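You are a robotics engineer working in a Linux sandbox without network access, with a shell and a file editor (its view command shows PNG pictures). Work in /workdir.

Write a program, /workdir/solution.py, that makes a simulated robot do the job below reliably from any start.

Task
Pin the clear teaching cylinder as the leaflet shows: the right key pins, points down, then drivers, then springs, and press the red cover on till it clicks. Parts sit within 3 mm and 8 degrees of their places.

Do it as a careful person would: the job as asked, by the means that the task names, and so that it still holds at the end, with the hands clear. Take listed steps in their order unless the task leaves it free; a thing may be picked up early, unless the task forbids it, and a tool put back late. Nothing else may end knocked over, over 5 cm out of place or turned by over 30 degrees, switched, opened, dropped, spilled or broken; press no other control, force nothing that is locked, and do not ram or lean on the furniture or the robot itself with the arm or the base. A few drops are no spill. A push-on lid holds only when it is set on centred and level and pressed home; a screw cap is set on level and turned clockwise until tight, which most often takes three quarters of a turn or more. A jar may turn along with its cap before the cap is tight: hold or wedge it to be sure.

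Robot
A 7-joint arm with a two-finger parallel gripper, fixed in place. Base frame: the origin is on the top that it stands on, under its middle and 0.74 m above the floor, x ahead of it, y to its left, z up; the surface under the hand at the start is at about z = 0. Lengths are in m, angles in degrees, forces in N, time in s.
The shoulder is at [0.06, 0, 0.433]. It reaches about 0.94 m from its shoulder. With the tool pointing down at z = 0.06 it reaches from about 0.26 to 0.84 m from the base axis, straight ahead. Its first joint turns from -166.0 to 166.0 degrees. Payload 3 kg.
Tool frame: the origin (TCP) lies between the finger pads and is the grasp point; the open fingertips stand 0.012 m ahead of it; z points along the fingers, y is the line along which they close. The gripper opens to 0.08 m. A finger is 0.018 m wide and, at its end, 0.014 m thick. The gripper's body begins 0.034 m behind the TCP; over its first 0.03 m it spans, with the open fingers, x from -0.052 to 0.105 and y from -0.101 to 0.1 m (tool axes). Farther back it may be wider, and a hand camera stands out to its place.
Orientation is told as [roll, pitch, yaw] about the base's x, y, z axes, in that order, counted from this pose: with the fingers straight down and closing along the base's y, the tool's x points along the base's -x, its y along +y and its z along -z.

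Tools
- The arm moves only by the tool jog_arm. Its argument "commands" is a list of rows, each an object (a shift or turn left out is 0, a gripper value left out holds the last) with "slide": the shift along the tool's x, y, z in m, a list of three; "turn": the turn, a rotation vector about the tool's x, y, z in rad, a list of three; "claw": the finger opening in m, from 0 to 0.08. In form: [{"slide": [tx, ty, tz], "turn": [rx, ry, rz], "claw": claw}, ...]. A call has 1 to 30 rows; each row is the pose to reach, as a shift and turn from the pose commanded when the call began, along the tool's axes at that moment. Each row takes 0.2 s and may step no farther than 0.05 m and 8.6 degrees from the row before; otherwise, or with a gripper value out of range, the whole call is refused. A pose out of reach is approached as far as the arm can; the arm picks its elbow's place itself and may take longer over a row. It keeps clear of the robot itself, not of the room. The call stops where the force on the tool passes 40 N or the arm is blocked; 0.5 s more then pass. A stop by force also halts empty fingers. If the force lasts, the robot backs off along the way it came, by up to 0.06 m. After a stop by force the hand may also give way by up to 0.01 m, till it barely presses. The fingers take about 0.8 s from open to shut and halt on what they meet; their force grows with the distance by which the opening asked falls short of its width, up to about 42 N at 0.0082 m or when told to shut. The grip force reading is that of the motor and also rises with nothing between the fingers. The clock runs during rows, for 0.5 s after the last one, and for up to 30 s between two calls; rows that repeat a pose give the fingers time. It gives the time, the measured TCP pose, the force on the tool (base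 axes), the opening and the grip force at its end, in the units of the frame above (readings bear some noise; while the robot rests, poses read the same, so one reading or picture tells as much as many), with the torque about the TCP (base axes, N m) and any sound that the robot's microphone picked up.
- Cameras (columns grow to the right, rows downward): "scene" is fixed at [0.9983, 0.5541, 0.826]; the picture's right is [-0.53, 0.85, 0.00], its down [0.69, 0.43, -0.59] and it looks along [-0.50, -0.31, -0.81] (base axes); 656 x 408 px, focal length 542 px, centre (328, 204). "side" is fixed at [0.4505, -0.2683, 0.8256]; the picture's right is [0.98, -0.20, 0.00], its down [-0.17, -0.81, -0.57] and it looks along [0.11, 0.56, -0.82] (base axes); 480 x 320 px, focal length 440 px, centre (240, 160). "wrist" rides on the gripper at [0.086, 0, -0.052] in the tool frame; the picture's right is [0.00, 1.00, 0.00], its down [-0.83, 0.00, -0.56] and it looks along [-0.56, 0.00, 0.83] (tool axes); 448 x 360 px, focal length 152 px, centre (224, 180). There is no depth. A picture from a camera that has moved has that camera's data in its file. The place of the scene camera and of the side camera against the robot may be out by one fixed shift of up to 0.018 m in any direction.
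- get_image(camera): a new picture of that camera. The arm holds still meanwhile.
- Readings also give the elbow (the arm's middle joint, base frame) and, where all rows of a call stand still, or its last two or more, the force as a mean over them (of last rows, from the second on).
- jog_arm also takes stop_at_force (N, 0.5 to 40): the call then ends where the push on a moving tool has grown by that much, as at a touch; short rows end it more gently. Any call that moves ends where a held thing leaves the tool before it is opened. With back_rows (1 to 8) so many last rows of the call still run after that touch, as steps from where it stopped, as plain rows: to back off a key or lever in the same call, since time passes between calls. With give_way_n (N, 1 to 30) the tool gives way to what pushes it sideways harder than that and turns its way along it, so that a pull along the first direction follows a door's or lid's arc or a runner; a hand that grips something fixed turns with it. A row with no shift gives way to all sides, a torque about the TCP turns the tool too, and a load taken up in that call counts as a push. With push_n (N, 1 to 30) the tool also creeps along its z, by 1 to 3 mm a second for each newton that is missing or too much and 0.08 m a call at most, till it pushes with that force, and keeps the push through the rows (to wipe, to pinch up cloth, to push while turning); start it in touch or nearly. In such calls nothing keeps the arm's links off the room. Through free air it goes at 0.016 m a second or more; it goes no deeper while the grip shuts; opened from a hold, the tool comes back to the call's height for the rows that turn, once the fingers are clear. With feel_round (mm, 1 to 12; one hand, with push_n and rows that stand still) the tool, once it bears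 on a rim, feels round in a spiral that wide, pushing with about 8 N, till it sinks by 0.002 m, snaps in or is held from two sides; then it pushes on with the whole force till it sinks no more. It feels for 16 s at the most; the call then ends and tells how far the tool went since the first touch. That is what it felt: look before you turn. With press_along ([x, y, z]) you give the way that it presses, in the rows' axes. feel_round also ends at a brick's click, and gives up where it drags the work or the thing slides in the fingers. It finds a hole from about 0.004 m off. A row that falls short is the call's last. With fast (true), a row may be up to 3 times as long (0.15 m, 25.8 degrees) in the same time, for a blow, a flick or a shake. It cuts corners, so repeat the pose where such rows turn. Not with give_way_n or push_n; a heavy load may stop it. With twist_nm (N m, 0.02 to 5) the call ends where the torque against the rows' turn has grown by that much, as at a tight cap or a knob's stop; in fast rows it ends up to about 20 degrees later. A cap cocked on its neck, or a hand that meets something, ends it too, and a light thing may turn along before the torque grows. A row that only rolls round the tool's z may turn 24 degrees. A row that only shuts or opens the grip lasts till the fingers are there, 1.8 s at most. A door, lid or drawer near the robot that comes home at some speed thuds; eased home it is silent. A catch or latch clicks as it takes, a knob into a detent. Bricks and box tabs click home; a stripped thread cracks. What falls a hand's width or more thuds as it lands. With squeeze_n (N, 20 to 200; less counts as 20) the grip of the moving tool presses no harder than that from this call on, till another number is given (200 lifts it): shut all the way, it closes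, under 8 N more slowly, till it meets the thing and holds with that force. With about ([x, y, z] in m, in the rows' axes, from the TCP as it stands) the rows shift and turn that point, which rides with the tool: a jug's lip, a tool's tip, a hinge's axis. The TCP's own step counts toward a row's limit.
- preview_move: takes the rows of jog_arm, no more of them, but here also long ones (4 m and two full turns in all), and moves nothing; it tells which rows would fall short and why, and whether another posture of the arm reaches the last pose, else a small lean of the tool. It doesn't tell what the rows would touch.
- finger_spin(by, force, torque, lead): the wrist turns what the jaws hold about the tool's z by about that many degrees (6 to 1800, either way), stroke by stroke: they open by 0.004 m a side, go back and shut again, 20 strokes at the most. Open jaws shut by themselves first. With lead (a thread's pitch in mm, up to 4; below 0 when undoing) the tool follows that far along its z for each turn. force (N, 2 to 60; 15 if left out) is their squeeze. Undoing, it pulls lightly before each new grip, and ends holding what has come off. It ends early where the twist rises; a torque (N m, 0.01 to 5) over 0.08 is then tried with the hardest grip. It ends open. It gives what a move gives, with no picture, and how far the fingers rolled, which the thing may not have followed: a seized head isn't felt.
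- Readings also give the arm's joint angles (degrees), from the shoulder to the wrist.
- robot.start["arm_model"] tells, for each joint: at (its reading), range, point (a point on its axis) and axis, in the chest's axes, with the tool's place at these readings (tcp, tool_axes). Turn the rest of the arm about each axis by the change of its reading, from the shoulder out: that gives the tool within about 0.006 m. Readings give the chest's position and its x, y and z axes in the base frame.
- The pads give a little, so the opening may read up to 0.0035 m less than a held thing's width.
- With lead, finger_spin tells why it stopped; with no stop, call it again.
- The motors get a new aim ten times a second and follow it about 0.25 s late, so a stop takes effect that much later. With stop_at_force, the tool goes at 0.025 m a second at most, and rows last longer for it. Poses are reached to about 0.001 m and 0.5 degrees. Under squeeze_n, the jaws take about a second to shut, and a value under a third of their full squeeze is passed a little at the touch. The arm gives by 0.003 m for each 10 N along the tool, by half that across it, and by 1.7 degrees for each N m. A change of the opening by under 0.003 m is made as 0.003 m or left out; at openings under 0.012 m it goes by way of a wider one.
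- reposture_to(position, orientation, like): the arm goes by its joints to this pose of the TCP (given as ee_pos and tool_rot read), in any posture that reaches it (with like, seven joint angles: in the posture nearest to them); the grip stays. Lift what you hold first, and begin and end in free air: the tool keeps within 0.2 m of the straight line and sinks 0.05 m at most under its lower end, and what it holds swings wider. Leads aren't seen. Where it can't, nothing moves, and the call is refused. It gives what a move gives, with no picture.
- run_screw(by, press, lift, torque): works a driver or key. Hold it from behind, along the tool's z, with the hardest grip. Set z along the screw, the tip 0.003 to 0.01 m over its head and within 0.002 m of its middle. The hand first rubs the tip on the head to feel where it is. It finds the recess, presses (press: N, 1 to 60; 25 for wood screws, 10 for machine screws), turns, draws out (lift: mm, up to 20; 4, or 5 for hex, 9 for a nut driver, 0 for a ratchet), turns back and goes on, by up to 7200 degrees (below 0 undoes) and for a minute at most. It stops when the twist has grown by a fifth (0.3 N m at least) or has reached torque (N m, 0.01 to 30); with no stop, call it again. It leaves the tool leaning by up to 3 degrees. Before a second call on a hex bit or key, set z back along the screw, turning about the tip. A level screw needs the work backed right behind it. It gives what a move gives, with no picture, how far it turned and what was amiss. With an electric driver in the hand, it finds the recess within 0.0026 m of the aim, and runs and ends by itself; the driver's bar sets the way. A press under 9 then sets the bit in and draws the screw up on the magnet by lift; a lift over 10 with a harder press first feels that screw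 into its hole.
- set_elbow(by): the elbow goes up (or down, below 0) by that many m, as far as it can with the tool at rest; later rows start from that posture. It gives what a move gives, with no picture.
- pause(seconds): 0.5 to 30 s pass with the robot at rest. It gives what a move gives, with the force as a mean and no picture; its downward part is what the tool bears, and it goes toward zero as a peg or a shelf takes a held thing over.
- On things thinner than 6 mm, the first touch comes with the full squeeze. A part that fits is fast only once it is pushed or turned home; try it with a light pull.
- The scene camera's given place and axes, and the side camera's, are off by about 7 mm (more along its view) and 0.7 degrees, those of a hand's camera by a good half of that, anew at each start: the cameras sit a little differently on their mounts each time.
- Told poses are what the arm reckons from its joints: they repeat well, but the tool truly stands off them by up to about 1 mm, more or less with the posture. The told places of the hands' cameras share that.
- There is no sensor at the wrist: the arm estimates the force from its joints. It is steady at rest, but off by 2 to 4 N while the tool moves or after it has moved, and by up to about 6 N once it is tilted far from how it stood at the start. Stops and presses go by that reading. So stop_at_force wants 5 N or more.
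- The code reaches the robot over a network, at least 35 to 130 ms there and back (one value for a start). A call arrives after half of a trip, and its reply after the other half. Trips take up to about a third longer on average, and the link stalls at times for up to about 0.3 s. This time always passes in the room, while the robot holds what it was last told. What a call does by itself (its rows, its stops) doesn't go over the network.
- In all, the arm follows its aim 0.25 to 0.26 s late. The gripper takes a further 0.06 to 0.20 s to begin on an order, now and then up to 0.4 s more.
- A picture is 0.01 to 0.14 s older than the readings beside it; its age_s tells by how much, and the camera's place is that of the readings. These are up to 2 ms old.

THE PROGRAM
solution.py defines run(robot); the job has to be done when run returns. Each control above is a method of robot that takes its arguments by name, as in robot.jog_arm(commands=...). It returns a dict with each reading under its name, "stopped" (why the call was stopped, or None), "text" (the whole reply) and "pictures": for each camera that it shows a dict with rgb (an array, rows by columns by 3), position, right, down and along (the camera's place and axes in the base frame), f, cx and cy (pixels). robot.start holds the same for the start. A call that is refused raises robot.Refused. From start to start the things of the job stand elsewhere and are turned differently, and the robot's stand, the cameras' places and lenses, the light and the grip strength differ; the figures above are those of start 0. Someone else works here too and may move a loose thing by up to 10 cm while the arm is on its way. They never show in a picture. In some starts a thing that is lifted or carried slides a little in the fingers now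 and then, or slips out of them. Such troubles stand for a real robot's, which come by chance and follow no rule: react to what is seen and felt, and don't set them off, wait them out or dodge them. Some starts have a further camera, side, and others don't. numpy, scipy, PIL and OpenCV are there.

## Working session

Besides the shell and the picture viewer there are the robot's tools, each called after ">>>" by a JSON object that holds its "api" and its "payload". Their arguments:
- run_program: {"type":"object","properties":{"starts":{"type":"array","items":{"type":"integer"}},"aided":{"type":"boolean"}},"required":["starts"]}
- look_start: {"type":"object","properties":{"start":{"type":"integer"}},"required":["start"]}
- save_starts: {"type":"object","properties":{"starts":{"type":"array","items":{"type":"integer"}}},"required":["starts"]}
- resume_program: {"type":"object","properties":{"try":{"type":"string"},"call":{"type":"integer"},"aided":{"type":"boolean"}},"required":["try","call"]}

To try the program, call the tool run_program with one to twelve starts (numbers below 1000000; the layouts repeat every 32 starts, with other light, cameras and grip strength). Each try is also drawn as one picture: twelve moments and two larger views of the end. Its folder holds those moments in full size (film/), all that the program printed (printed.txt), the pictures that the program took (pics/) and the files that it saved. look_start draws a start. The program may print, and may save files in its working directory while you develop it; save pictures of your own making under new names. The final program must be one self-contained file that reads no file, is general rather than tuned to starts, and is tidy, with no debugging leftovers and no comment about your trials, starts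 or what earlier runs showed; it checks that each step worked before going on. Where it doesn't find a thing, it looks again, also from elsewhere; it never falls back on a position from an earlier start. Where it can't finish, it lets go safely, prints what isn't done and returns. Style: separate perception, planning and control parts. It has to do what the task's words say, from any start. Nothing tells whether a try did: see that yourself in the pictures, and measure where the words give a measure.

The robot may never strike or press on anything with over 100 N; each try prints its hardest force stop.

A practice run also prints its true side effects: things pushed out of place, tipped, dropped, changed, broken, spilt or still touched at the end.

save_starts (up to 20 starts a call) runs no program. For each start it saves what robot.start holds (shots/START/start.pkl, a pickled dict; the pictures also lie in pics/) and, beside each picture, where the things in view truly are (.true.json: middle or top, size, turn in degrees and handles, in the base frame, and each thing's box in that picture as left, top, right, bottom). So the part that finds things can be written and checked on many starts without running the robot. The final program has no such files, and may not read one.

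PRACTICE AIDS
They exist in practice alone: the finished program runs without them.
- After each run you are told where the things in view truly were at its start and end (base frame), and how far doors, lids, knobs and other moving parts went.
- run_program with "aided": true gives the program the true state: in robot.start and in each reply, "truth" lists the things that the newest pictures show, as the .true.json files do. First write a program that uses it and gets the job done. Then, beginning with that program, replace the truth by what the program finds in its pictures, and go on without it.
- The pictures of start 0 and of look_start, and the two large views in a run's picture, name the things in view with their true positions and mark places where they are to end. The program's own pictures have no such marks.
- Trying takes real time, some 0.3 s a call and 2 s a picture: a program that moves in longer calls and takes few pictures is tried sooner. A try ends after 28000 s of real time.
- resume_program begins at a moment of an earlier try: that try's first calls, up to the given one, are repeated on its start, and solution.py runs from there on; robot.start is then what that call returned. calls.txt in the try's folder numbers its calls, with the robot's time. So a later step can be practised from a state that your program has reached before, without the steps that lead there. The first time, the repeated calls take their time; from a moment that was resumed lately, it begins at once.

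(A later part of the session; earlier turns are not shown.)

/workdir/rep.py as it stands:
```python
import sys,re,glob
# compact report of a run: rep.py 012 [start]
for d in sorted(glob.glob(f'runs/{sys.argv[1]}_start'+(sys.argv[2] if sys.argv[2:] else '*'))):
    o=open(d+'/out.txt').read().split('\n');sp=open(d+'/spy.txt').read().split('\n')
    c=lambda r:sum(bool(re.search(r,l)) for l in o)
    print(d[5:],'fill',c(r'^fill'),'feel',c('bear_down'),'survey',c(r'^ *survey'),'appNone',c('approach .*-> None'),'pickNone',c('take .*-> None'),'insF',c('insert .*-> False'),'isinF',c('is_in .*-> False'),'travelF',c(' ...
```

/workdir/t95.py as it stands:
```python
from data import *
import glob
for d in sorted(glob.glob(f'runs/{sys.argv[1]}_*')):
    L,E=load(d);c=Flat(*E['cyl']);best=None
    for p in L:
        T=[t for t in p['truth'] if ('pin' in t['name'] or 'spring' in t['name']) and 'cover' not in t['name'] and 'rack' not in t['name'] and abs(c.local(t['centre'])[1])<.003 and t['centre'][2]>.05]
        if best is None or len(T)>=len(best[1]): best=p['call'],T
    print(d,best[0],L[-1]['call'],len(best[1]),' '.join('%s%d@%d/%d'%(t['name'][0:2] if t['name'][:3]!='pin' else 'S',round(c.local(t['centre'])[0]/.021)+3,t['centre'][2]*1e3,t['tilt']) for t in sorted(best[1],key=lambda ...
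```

>>> {"api": "run_program", "payload": {"starts": [34,37,39,42,44,46,81,82], "aided": true}}

```text
start 34: the program ran to its end; ended at 1481 s after 812 calls; force stops 0; side effects: none; picture: runs/037_start34/film.png
truly, at the start (base frame, m): green key pin middle [0.273, 0.566, 0.018], turned 90.0 degrees; brass driver pin middle [0.319, 0.278, 0.015], turned 86.0 degrees; pin spring middle [0.275, 0.663, 0.016], turned 85.0 degrees; red key pin middle [0.273, 0.478, 0.015], turned 90.0 degrees; brass driver pin middle [0.277, 0.282, 0.015], turned 86.0 degrees; pin spring middle [0.273, 0.615, 0.012], turned 157.0 degrees; purple key pin middle [0.37, 0.559, 0.017], turned -106.0 degrees; brass driver pin middle [0.235, 0.285, 0.015], turned 86.0 degrees; pin spring middle [0.192, 0.67, 0.016], turned 85.0 degrees; yellow key pin middle [0.273, 0.522, 0.017], turned 90.0 degrees; brass driver pin middle [0.193, 0.288, 0.015], turned 86.0 degrees; pin spring middle [0.15, 0.673, 0.016], turned 85.0 degrees; blue key pin middle [0.308, 0.377, 0.016], turned 43.0 degrees; brass driver pin middle [0.045, 0.327, 0.011], turned 170.0 degrees; pin spring middle [0.065, 0.481, 0.012], turned 120.0 degrees; red spring cover middle [0.159, 0.764, 0.008], turned 149.0 degrees
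truly, at the end (base frame, m): green key pin middle [0.167, 0.471, 0.067], turned 97.0 degrees; brass driver pin middle [0.166, 0.554, 0.092], turned 12.0 degrees; pin spring middle [0.167, 0.492, 0.115], turned 167.0 degrees; red key pin middle [0.166, 0.491, 0.07], turned 111.0 degrees; brass driver pin middle [0.166, 0.533, 0.092], turned -161.0 degrees; pin spring middle [0.166, 0.555, 0.115], turned -25.0 degrees; purple key pin middle [0.166, 0.513, 0.064], turned -7.0 degrees; brass driver pin middle [0.166, 0.512, 0.092], turned 174.0 degrees; pin spring middle [0.166, 0.513, 0.115], turned 144.0 degrees; yellow key pin middle [0.166, 0.533, 0.069], turned 91.0 degrees; brass driver pin middle [0.166, 0.491, 0.092], turned 168.0 degrees; pin spring middle [0.166, 0.47, 0.115], turned 137.0 degrees; blue key pin middle [0.165, 0.555, 0.066], turned 142.0 degrees; brass driver pin middle [0.166, 0.47, 0.092], turned 115.0 degrees; pin spring middle [0.166, 0.533, 0.115], turned 106.0 degrees; red spring cover middle [0.192, 0.604, 0.016], turned 179.0 degrees
Stopped: the cover could not be put on. Not done: the cover.

start 37: the program ran to its end; ended at 779 s after 449 calls; force stops 2, the hardest at 40 N; side effects: none; picture: runs/037_start37/film.png
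truly, at the start (base frame, m): green key pin middle [0.572, 0.348, 0.018], turned 44.0 degrees; brass driver pin middle [0.459, 0.145, 0.015], turned 63.0 degrees; pin spring middle [0.683, 0.284, 0.012], turned 125.0 degrees; red key pin middle [0.509, 0.286, 0.015], turned 44.0 degrees; brass driver pin middle [0.422, 0.164, 0.015], turned 63.0 degrees; pin spring middle [0.637, 0.364, 0.012], turned 56.0 degrees; purple key pin middle [0.642, 0.269, 0.017], turned 158.0 degrees; brass driver pin middle [0.384, 0.184, 0.015], turned 63.0 degrees; pin spring middle [0.644, 0.432, 0.016], turned 44.0 degrees; yellow key pin middle [0.541, 0.317, 0.017], turned 44.0 degrees; brass driver pin middle [0.347, 0.203, 0.015], turned 63.0 degrees; pin spring middle [0.614, 0.463, 0.016], turned 44.0 degrees; blue key pin middle [0.614, 0.227, 0.016], turned -44.0 degrees; brass driver pin middle [0.321, 0.362, 0.011], turned -115.0 degrees; pin spring middle [0.502, 0.536, 0.012], turned 145.0 degrees; red spring cover middle [0.672, 0.544, 0.008], turned 140.0 degrees
truly, at the end (base frame, m): green key pin middle [0.449, 0.359, 0.067], turned 43.0 degrees; brass driver pin middle [0.509, 0.417, 0.092], turned 149.0 degrees; pin spring middle [0.449, 0.359, 0.115], turned -152.0 degrees; red key pin middle [0.464, 0.374, 0.07], turned 43.0 degrees; brass driver pin middle [0.494, 0.403, 0.092], turned 146.0 degrees; pin spring middle [0.479, 0.388, 0.115], turned 160.0 degrees; purple key pin middle [0.48, 0.388, 0.064], turned -129.0 degrees; brass driver pin middle [0.464, 0.374, 0.092], turned 145.0 degrees; yellow key pin middle [0.494, 0.403, 0.069], turned 43.0 degrees; brass driver pin middle [0.48, 0.388, 0.092], turned 123.0 degrees; pin spring middle [0.494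, 0.404, 0.115], turned 13.0 degrees; blue key pin middle [0.509, 0.418, 0.066], turned 36.0 degrees; brass driver pin middle [0.449, 0.359, 0.092], turned -150.0 degrees; pin spring middle [0.509, 0.417, 0.115], turned 149.0 degrees; red spring cover middle [0.479, 0.389, 0.129], turned -136.0 degrees; teaching cylinder middle [0.464, 0.374, 0.064], turned 44.0 degrees
Done: the key pins, drivers and springs are in, and the cover has clicked.

start 39: the program ran to its end; ended at 803 s after 490 calls; force stops 0; side effects: none; picture: runs/037_start39/film.png
truly, at the start (base frame, m): green key pin middle [0.545, 0.234, 0.018], turned 43.0 degrees; brass driver pin middle [0.439, 0.032, 0.015], turned 58.0 degrees; pin spring middle [0.709, 0.255, 0.012], turned -48.0 degrees; red key pin middle [0.481, 0.175, 0.015], turned 43.0 degrees; brass driver pin middle [0.404, 0.054, 0.015], turned 58.0 degrees; pin spring middle [0.581, 0.274, 0.012], turned -158.0 degrees; purple key pin middle [0.531, 0.153, 0.021], turned 43.0 degrees; brass driver pin middle [0.368, 0.076, 0.015], turned 58.0 degrees; pin spring middle [0.598, 0.343, 0.016], turned 45.0 degrees; yellow key pin middle [0.513, 0.204, 0.017], turned 43.0 degrees; brass driver pin middle [0.333, 0.099, 0.015], turned 58.0 degrees; pin spring middle [0.568, 0.373, 0.016], turned 45.0 degrees; blue key pin middle [0.503, 0.02, 0.016], turned -86.0 degrees; brass driver pin middle [0.286, 0.273, 0.011], turned 160.0 degrees; pin spring middle [0.475, 0.427, 0.012], turned 148.0 degrees; red spring cover middle [0.634, 0.521, 0.008], turned 22.0 degrees
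truly, at the end (base frame, m): green key pin middle [0.415, 0.253, 0.067], turned 42.0 degrees; brass driver pin middle [0.459, 0.296, 0.092], turned -12.0 degrees; pin spring middle [0.416, 0.252, 0.115], turned 34.0 degrees; red key pin middle [0.431, 0.267, 0.07], turned 61.0 degrees; brass driver pin middle [0.475, 0.312, 0.092], turned 155.0 degrees; pin spring middle [0.475, 0.311, 0.115], turned 136.0 degrees; purple key pin middle [0.445, 0.282, 0.064], turned 100.0 degrees; brass driver pin middle [0.444, 0.282, 0.092], turned 147.0 degrees; pin spring middle [0.459, 0.297, 0.115], turned 118.0 degrees; yellow key pin middle [0.46, 0.297, 0.069], turned -169.0 degrees; brass driver pin middle [0.43, 0.267, 0.092], turned 146.0 degrees; pin spring middle [0.445, 0.282, 0.115], turned -30.0 degrees; blue key pin middle [0.475, 0.312, 0.066], turned -169.0 degrees; brass driver pin middle [0.416, 0.252, 0.092], turned 128.0 degrees; pin spring middle [0.43, 0.267, 0.115], turned 155.0 degrees; red spring cover middle [0.445, 0.282, 0.128], turned 45.0 degrees
Done: the key pins, drivers and springs are in, and the cover has clicked.

start 42: the program ran to its end; ended at 585 s after 355 calls; force stops 2, the hardest at 40 N; side effects: none; picture: runs/037_start42/film.png
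truly, at the start (base frame, m): green key pin middle [0.572, 0.249, 0.018], turned 41.0 degrees; brass driver pin middle [0.369, 0.057, 0.015], turned 48.0 degrees; pin spring middle [0.765, 0.284, 0.012], turned 122.0 degrees; red key pin middle [0.505, 0.192, 0.015], turned 41.0 degrees; brass driver pin middle [0.338, 0.085, 0.015], turned 48.0 degrees; pin spring middle [0.577, 0.345, 0.016], turned 46.0 degrees; purple key pin middle [0.629, 0.156, 0.017], turned 178.0 degrees; brass driver pin middle [0.307, 0.113, 0.015], turned 48.0 degrees; pin spring middle [0.547, 0.375, 0.016], turned 46.0 degrees; yellow key pin middle [0.539, 0.221, 0.017], turned 41.0 degrees; brass driver pin middle [0.276, 0.141, 0.015], turned 48.0 degrees; pin spring middle [0.517, 0.404, 0.016], turned 46.0 degrees; blue key pin middle [0.538, 0.055, 0.016], turned 83.0 degrees; brass driver pin middle [0.375, 0.139, 0.011], turned 96.0 degrees; pin spring middle [0.48, 0.487, 0.007], turned -167.0 degrees; red spring cover middle [0.694, 0.354, 0.008], turned 151.0 degrees
truly, at the end (base frame, m): green key pin middle [0.414, 0.251, 0.067], turned 50.0 degrees; brass driver pin middle [0.414, 0.251, 0.092], turned 146.0 degrees; red key pin middle [0.429, 0.266, 0.07], turned 40.0 degrees; brass driver pin middle [0.444, 0.281, 0.092], turned 146.0 degrees; purple key pin middle [0.444, 0.281, 0.064], turned -93.0 degrees; brass driver pin middle [0.473, 0.31, 0.092], turned 144.0 degrees; brass driver pin middle [0.459, 0.296, 0.092], turned 12.0 degrees; blue key pin middle [0.473, 0.311, 0.066], turned -179.0 degrees; brass driver pin middle [0.429, 0.266, 0.092], turned 166.0 degrees; red spring cover middle [0.444, 0.281, 0.129], turned -135.0 degrees; teaching cylinder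 middle [0.429, 0.266, 0.064], turned 45.0 degrees; orange key pin middle [0.472, 0.163, 0.014], turned 41.0 degrees; numbered pin rack middle [0.541, 0.184, 0.006], turned 41.0 degrees; spring rack middle [0.547, 0.374, 0.006], turned 46.0 degrees; pink key pin middle [0.588, 0.197, 0.023], turned 41.0 degrees; driver rack middle [0.307, 0.113, 0.006], turned 48.0 degrees
Done: the key pins, drivers and springs are in, and the cover has clicked.

start 44: the program ran to its end; ended at 663 s after 390 calls; force stops 2, the hardest at 40 N; side effects: none; picture: runs/037_start44/film.png
truly, at the start (base frame, m): green key pin middle [0.523, 0.299, 0.018], turned 45.0 degrees; brass driver pin middle [0.395, 0.089, 0.015], turned 68.0 degrees; pin spring middle [0.698, 0.33, 0.012], turned 55.0 degrees; red key pin middle [0.461, 0.237, 0.015], turned 45.0 degrees; brass driver pin middle [0.356, 0.105, 0.015], turned 68.0 degrees; pin spring middle [0.617, 0.332, 0.016], turned 51.0 degrees; purple key pin middle [0.511, 0.217, 0.021], turned 45.0 degrees; brass driver pin middle [0.317, 0.12, 0.015], turned 68.0 degrees; pin spring middle [0.585, 0.359, 0.016], turned 51.0 degrees; yellow key pin middle [0.492, 0.268, 0.017], turned 45.0 degrees; brass driver pin middle [0.278, 0.136, 0.015], turned 68.0 degrees; pin spring middle [0.552, 0.386, 0.016], turned 51.0 degrees; blue key pin middle [0.543, 0.142, 0.016], turned 123.0 degrees; brass driver pin middle [0.239, 0.152, 0.015], turned 68.0 degrees; pin spring middle [0.463, 0.507, 0.012], turned -84.0 degrees; red spring cover middle [0.617, 0.524, 0.008], turned -12.0 degrees
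truly, at the end (base frame, m): green key pin middle [0.38, 0.287, 0.067], turned 37.0 degrees; brass driver pin middle [0.439, 0.347, 0.092], turned 171.0 degrees; pin spring middle [0.395, 0.301, 0.115], turned 139.0 degrees; red key pin middle [0.394, 0.302, 0.07], turned 46.0 degrees; brass driver pin middle [0.424, 0.331, 0.092], turned 170.0 degrees; pin spring middle [0.41, 0.316, 0.115], turned 120.0 degrees; purple key pin middle [0.409, 0.317, 0.064], turned 90.0 degrees; brass driver pin middle [0.395, 0.302, 0.092], turned 159.0 degrees; pin spring middle [0.424, 0.331, 0.115], turned 124.0 degrees; yellow key pin middle [0.424, 0.331, 0.069], turned 60.0 degrees; brass driver pin middle [0.41, 0.316, 0.092], turned 170.0 degrees; pin spring middle [0.38, 0.287, 0.115], turned 123.0 degrees; blue key pin middle [0.439, 0.347, 0.066], turned -146.0 degrees; brass driver pin middle [0.38, 0.287, 0.092], turned 169.0 degrees; pin spring middle [0.439, 0.347, 0.115], turned -54.0 degrees; red spring cover middle [0.409, 0.317, 0.128], turned 46.0 degrees
Done: the key pins, drivers and springs are in, and the cover has clicked.

start 46: the program ran to its end; ended at 566 s after 349 calls; force stops 0; side effects: none; picture: runs/037_start46/film.png
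truly, at the start (base frame, m): green key pin middle [0.566, 0.269, 0.018], turned 47.0 degrees; brass driver pin middle [0.424, 0.046, 0.015], turned 44.0 degrees; pin spring middle [0.725, 0.237, 0.012], turned -34.0 degrees; red key pin middle [0.507, 0.204, 0.015], turned 47.0 degrees; brass driver pin middle [0.395, 0.077, 0.015], turned 44.0 degrees; pin spring middle [0.685, 0.305, 0.012], turned -168.0 degrees; purple key pin middle [0.607, 0.126, 0.017], turned 116.0 degrees; brass driver pin middle [0.366, 0.107, 0.015], turned 44.0 degrees; pin spring middle [0.598, 0.343, 0.016], turned 45.0 degrees; yellow key pin middle [0.537, 0.237, 0.017], turned 47.0 degrees; brass driver pin middle [0.337, 0.137, 0.015], turned 44.0 degrees; pin spring middle [0.568, 0.373, 0.016], turned 45.0 degrees; blue key pin middle [0.549, 0.082, 0.016], turned 50.0 degrees; brass driver pin middle [0.242, 0.241, 0.011], turned -15.0 degrees; pin spring middle [0.507, 0.441, 0.007], turned -149.0 degrees; red spring cover middle [0.707, 0.368, 0.008], turned 123.0 degrees
truly, at the end (base frame, m): green key pin middle [0.416, 0.254, 0.067], turned 54.0 degrees; brass driver pin middle [0.475, 0.313, 0.092], turned 150.0 degrees; pin spring middle [0.431, 0.268, 0.115], turned 56.0 degrees; red key pin middle [0.431, 0.268, 0.07], turned 46.0 degrees; brass driver pin middle [0.431, 0.268, 0.092], turned 133.0 degrees; purple key pin middle [0.446, 0.283, 0.064], turned -129.0 degrees; brass driver pin middle [0.46, 0.298, 0.092], turned 127.0 degrees; yellow key pin middle [0.46, 0.298, 0.069], turned 57.0 degrees; brass driver pin middle [0.446, 0.282, 0.092], turned 141.0 degrees; blue key pin middle [0.476, 0.312, 0.066], turned 147.0 degrees; brass driver pin middle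 [0.416, 0.253, 0.092], turned 54.0 degrees; pin spring middle [0.415, 0.254, 0.115], turned -151.0 degrees; red spring cover middle [0.446, 0.283, 0.128], turned 45.0 degrees; teaching cylinder middle [0.431, 0.268, 0.064], turned 45.0 degrees; orange key pin middle [0.477, 0.172, 0.014], turned 47.0 degrees; pink key pin middle [0.588, 0.219, 0.023], turned 47.0 degrees
Done: the key pins, drivers and springs are in, and the cover has clicked.

start 81: the program ran to its end; ended at 797 s after 465 calls; force stops 1, the hardest at 40 N; side effects: none; picture: runs/037_start81/film.png
truly, at the start (base frame, m): green key pin middle [0.241, 0.54, 0.018], turned -137.0 degrees; brass driver pin middle [0.399, 0.714, 0.015], turned -142.0 degrees; pin spring middle [0.065, 0.511, 0.012], turned -142.0 degrees; red key pin middle [0.305, 0.6, 0.015], turned -137.0 degrees; brass driver pin middle [0.424, 0.681, 0.015], turned -142.0 degrees; pin spring middle [0.151, 0.465, 0.016], turned -135.0 degrees; purple key pin middle [0.255, 0.621, 0.021], turned -137.0 degrees; brass driver pin middle [0.45, 0.648, 0.015], turned -142.0 degrees; pin spring middle [0.2, 0.487, 0.012], turned 28.0 degrees; yellow key pin middle [0.273, 0.57, 0.017], turned -137.0 degrees; brass driver pin middle [0.476, 0.615, 0.015], turned -142.0 degrees; pin spring middle [0.245, 0.412, 0.012], turned 64.0 degrees; blue key pin middle [0.216, 0.683, 0.016], turned 47.0 degrees; brass driver pin middle [0.5, 0.505, 0.011], turned 49.0 degrees; pin spring middle [0.394, 0.347, 0.012], turned -112.0 degrees; red spring cover middle [0.044, 0.407, 0.008], turned -102.0 degrees
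truly, at the end (base frame, m): green key pin middle [0.361, 0.523, 0.067], turned 12.0 degrees; pin spring middle [0.361, 0.524, 0.115], turned -125.0 degrees; red key pin middle [0.347, 0.509, 0.07], turned 37.0 degrees; pin spring middle [0.347, 0.509, 0.115], turned -125.0 degrees; purple key pin middle [0.332, 0.494, 0.064], turned -100.0 degrees; pin spring middle [0.331, 0.494, 0.115], turned -48.0 degrees; yellow key pin middle [0.317, 0.479, 0.069], turned 35.0 degrees; brass driver pin middle [0.317, 0.478, 0.092], turned -78.0 degrees; pin spring middle [0.302, 0.464, 0.115], turned 151.0 degrees; blue key pin middle [0.303, 0.464, 0.066], turned 79.0 degrees; brass driver pin middle [0.362, 0.524, 0.092], turned 63.0 degrees; pin spring middle [0.317, 0.48, 0.115], turned -144.0 degrees; red spring cover middle [0.332, 0.494, 0.128], turned -135.0 degrees; teaching cylinder middle [0.347, 0.509, 0.064], turned -135.0 degrees; pink key pin middle [0.223, 0.591, 0.023], turned -137.0 degrees; orange key pin middle [0.337, 0.629, 0.014], turned -137.0 degrees
Done: the key pins, drivers and springs are in, and the cover has clicked.

start 82: the program ran to its end; ended at 965 s after 459 calls; force stops 1, the hardest at 40 N; side effects: none; picture: runs/037_start82/film.png
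truly, at the start (base frame, m): green key pin middle [0.629, 0.245, 0.014], turned -45.0 degrees; brass driver pin middle [0.4, 0.0, 0.015], turned 32.0 degrees; pin spring middle [0.702, 0.194, 0.012], turned 41.0 degrees; red key pin middle [0.531, 0.145, 0.015], turned 45.0 degrees; brass driver pin middle [0.378, 0.035, 0.015], turned 32.0 degrees; pin spring middle [0.663, 0.278, 0.016], turned 45.0 degrees; purple key pin middle [0.472, 0.073, 0.017], turned -17.0 degrees; brass driver pin middle [0.356, 0.071, 0.015], turned 32.0 degrees; pin spring middle [0.633, 0.308, 0.016], turned 45.0 degrees; yellow key pin middle [0.562, 0.176, 0.017], turned 45.0 degrees; brass driver pin middle [0.334, 0.106, 0.015], turned 32.0 degrees; pin spring middle [0.603, 0.337, 0.016], turned 45.0 degrees; blue key pin middle [0.647, 0.092, 0.016], turned 24.0 degrees; brass driver pin middle [0.341, 0.276, 0.011], turned 148.0 degrees; pin spring middle [0.5, 0.401, 0.012], turned -66.0 degrees; red spring cover middle [0.723, 0.388, 0.008], turned 177.0 degrees
truly, at the end (base frame, m): green key pin middle [0.45, 0.218, 0.067], turned -123.0 degrees; brass driver pin middle [0.495, 0.262, 0.092], turned -34.0 degrees; pin spring middle [0.511, 0.277, 0.115], turned 126.0 degrees; red key pin middle [0.465, 0.233, 0.07], turned 55.0 degrees; brass driver pin middle [0.466, 0.232, 0.092], turned 126.0 degrees; pin spring middle [0.451, 0.217, 0.115], turned 126.0 degrees; purple key pin middle [0.481, 0.247, 0.064], turned 53.0 degrees; brass driver pin middle [0.481, 0.248, 0.092], turned 127.0 degrees; pin spring middle [0.481, 0.247, 0.115], turned 120.0 degrees; yellow key pin middle [0.496, 0.262, 0.069], turned 63.0 degrees; brass driver pin middle [0.511, 0.277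, 0.092], turned -20.0 degrees; pin spring middle [0.496, 0.262, 0.115], turned -37.0 degrees; blue key pin middle [0.51, 0.277, 0.066], turned 123.0 degrees; brass driver pin middle [0.451, 0.217, 0.092], turned 165.0 degrees; pin spring middle [0.466, 0.233, 0.115], turned -60.0 degrees; red spring cover middle [0.481, 0.247, 0.128], turned -135.0 degrees
Done: the key pins, drivers and springs are in, and the cover has clicked.
```

```bash
cd /workdir; python3 rep.py 037 | cut -c1-260; python3 t95.py 037 | cut -c1-40; n=$(grep -n "^fill.*spring 4" runs/037_start34/out.txt | cut -d: -f1); tail -n +$n runs/037_start34/out.txt | cut -c1-190 | head -60
```

```text
037_start34 fill 15 feel 5 survey 12 appNone 0 pickNone 0 insF 0 isinF 1 travelF 1 moveF 3 elbow 0 heard [('359', 'thud')] hard [] left ['148', '359', '460'] []
037_start37 fill 15 feel 12 survey 2 appNone 1 pickNone 1 insF 0 isinF 0 travelF 0 moveF 0 elbow 0 heard [('443', 'snap')] hard [('2', '40')] left [] []
037_start39 fill 15 feel 2 survey 3 appNone 8 pickNone 0 insF 0 isinF 0 travelF 0 moveF 0 elbow 0 heard [('484', 'snap')] hard [] left [] []
037_start42 fill 15 feel 5 survey 1 appNone 0 pickNone 0 insF 0 isinF 0 travelF 0 moveF 0 elbow 0 heard [('349', 'snap')] hard [('2', '40')] left [] []
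037_start44 fill 15 feel 8 survey 2 appNone 0 pickNone 0 insF 0 isinF 0 travelF 0 moveF 1 elbow 0 heard [('384', 'snap')] hard [('2', '40')] left ['143'] []
037_start46 fill 15 feel 4 survey 1 appNone 0 pickNone 0 insF 0 isinF 0 travelF 0 moveF 0 elbow 0 heard [('343', 'snap')] hard [] left [] []
037_start81 fill 15 feel 6 survey 3 appNone 1 pickNone 0 insF 1 isinF 2 travelF 1 moveF 1 elbow 0 heard [('196', 'thud'), ('457', 'snap')] hard [('1', '40')] left ['196'] []
037_start82 fill 15 feel 7 survey 2 appNone 9 pickNone 0 insF 0 isinF 0 travelF 0 moveF 0 elbow 0 heard [('453', 'snap')] hard [('1', '40')] left [] []
runs/037_start34 809 809 15 gr1@67/0 br1
runs/037_start37 447 447 15 gr1@67/0 br1
runs/037_start39 488 488 15 gr1@67/0 br1
runs/037_start42 353 353 15 gr1@67/0 br1
runs/037_start44 388 388 15 gr1@67/0 br1
runs/037_start46 347 347 15 gr1@67/0 br1
runs/037_start81 463 463 15 gr1@67/0 br1
runs/037_start82 457 457 15 gr1@67/0 br1
fill #348-453 spring 4 -> None
   approach_cover #453-456 P(159.1 765.5 16.0|149 0 0) 0.0480 -> P(159.2 764.9 16.6|149 0 0) S(159.2 764.9 8.6|-0.0 0.4 149.3) true [0.159, 0.764, 0.008] yaw 149.0 tilt 0 z [0.0, 0.016]
  take_cover #453-459 opt[None P(159.1 765.5 16.0|149 0 0) g48] -> S(0.2 0.0 7.7|-179.8 -0.5 179.9)
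    move #459-460 P(221.6 514.0 180.0|91 -0 -0) -> False P(207.4 571.8 179.7|104 -1 -0) [0.7, 1.0, 0.5] the held thing left the tool
   travel #459-460 P(221.6 514.0 180.0|91 -0 -0) -> False
  seat_cover #459-460 S(0.2 0.0 7.7|-179.8 -0.5 179.9) -> None
  let_go #460-463 -> None
 move_cover #453-463 -> None
  tour #467-496 -> [10]
  survey #496-496 [10] -> None F(166.6 513.3 90.7) S(192.0 603.8 8.0|0.0 0.0 0.0) 1 2 orange(274.5 436.8 13.5 0.53) pink(323.8 544.1 22.5 0.28)
 find_cover #463-496 -> None S(192.0 603.8 8.0|0.0 0.0 0.0) true [0.192, 0.604, 0.016] yaw 179.0 tilt 147 z [0.0, 0.031]
   approach_cover #496-499 P(231.0 603.8 18.9|0 30 0) 0.0480 -> None S(192.5 604.9 15.8|149.7 -0.2 -1.0) true [0.192, 0.604, 0.016] yaw 179.0 tilt 147 z [0.0, 0.031]
  take_cover #496-499 opt[None P(231.0 603.8 18.9|0 30 0) g48] -> None
  let_go #499-500 -> None
 move_cover #496-500 -> None
  let_go #500-501 -> None
 move_cover #500-501 -> None
  tour #505-531 -> [10]
  survey #531-531 [10] -> None F(166.6 513.3 90.7) S(192.1 603.7 8.0|0.0 0.0 -0.0) 1 2 orange(275.3 437.2 13.5 0.57) pink(324.9 546.0 22.5 0.35) green_-31^37(-163.5 980.8 18.6 0.22)
 find_cover #501-531 -> None S(192.1 603.7 8.0|0.0 0.0 -0.0) true [0.192, 0.604, 0.016] yaw 179.0 tilt 147 z [0.0, 0.031]
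   approach_cover #531-534 P(231.1 603.7 18.9|-0 30 0) 0.0480 -> None S(192.7 604.0 20.3|-1.8 0.1 -0.9) true [0.192, 0.604, 0.016] yaw 179.0 tilt 147 z [0.0, 0.031]
  take_cover #531-534 opt[None P(231.1 603.7 18.9|-0 30 0) g48] -> None
  let_go #534-535 -> None
 move_cover #531-535 -> None
   approach_cover #535-543 P(230.4 603.4 30.6|179 -20 0) 0.0480 -> None S(192.6 604.9 16.4|-30.0 -0.1 -1.1) true [0.192, 0.604, 0.016] yaw 179.0 tilt 147 z [0.0, 0.031]
  take_cover #535-543 opt[None P(230.4 603.4 30.6|179 -20 0) g48] -> None
  let_go #543-544 -> None
 move_cover #535-544 -> None
   approach_cover #544-551 P(229.0 604.2 25.9|-1 10 0) 0.0480 -> None S(192.7 605.0 15.9|148.1 0.0 -0.8) true [0.192, 0.604, 0.016] yaw 179.0 tilt 147 z [0.0, 0.031]
  take_cover #544-551 opt[None P(229.0 604.2 25.9|-1 10 0) g48] -> None
  let_go #551-552 -> None
 move_cover #544-552 -> None
  let_go #552-553 -> None
 move_cover #552-553 -> None
  tour #556-581 -> [9]
  survey #581-581 [9] -> None F(166.6 513.3 90.7) S(193.3 608.8 8.0|0.0 0.0 -0.0) 1 2 orange(274.8 436.2 13.5 0.48) pink(325.0 546.3 22.5 0.34)
 find_cover #553-581 -> None S(193.3 608.8 8.0|0.0 0.0 -0.0) true [0.192, 0.604, 0.016] yaw 179.0 tilt 147 z [0.0, 0.031]
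   approach_cover #581-584 P(232.3 608.8 18.9|-0 30 0) 0.0400 -> None S(192.7 604.9 15.6|150.0 -0.1 -0.9) true [0.192, 0.604, 0.016] yaw 179.0 tilt 147 z [0.0, 0.031]
  take_cover #581-584 opt[None P(232.3 608.8 18.9|-0 30 0) g40] -> None
  let_go #584-585 -> None
 move_cover #581-585 -> None
  let_go #585-586 -> None
 move_cover #585-586 -> None
  tour #590-618 -> [10]
  survey #618-618 [10] -> None F(166.6 513.3 90.7) S(191.4 604.7 8.0|0.0 0.0 1.0) 1 2 orange(274.7 435.8 13.5 0.45) pink(326.3 543.6 22.5 0.22)
 find_cover #586-618 -> None S(191.4 604.7 8.0|0.0 0.0 1.0) true [0.192, 0.604, 0.016] yaw 179.0 tilt 147 z [0.0, 0.031]
   approach_cover #618-621 P(230.4 605.4 18.9|1 30 0) 0.0480 -> None S(192.6 604.8 15.6|150.1 -0.3 -0.9) true [0.192, 0.604, 0.016] yaw 179.0 tilt 147 z [0.0, 0.031]
  take_cover #618-621 opt[None P(230.4 605.4 18.9|1 30 0) g48] -> None
  let_go #621-622 -> None
 move_cover #618-622 -> None
  let_go #622-623 -> None
 move_cover #622-623 -> None
  tour #627-656 -> [10]
  survey #656-656 [10] -> None F(166.6 513.3 90.7) S(192.2 604.7 8.0|0.0 0.0 1.0) 1 2 orange(274.7 436.8 13.5 0.53) pink(323.9 544.5 22.5 0.28)
 find_cover #623-656 -> None S(192.2 604.7 8.0|0.0 0.0 1.0) true [0.192, 0.604, 0.016] yaw 179.0 tilt 147 z [0.0, 0.031]
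   approach_cover #656-659 P(231.2 605.4 18.9|1 30 0) 0.0480 -> None S(192.4 604.8 15.5|150.6 -0.1 -0.9) true [0.192, 0.604, 0.016] yaw 179.0 tilt 147 z [0.0, 0.031]
  take_cover #656-659 opt[None P(231.2 605.4 18.9|1 30 0) g48] -> None
  let_go #659-660 -> None
 move_cover #656-660 -> None
  let_go #660-661 -> None
```

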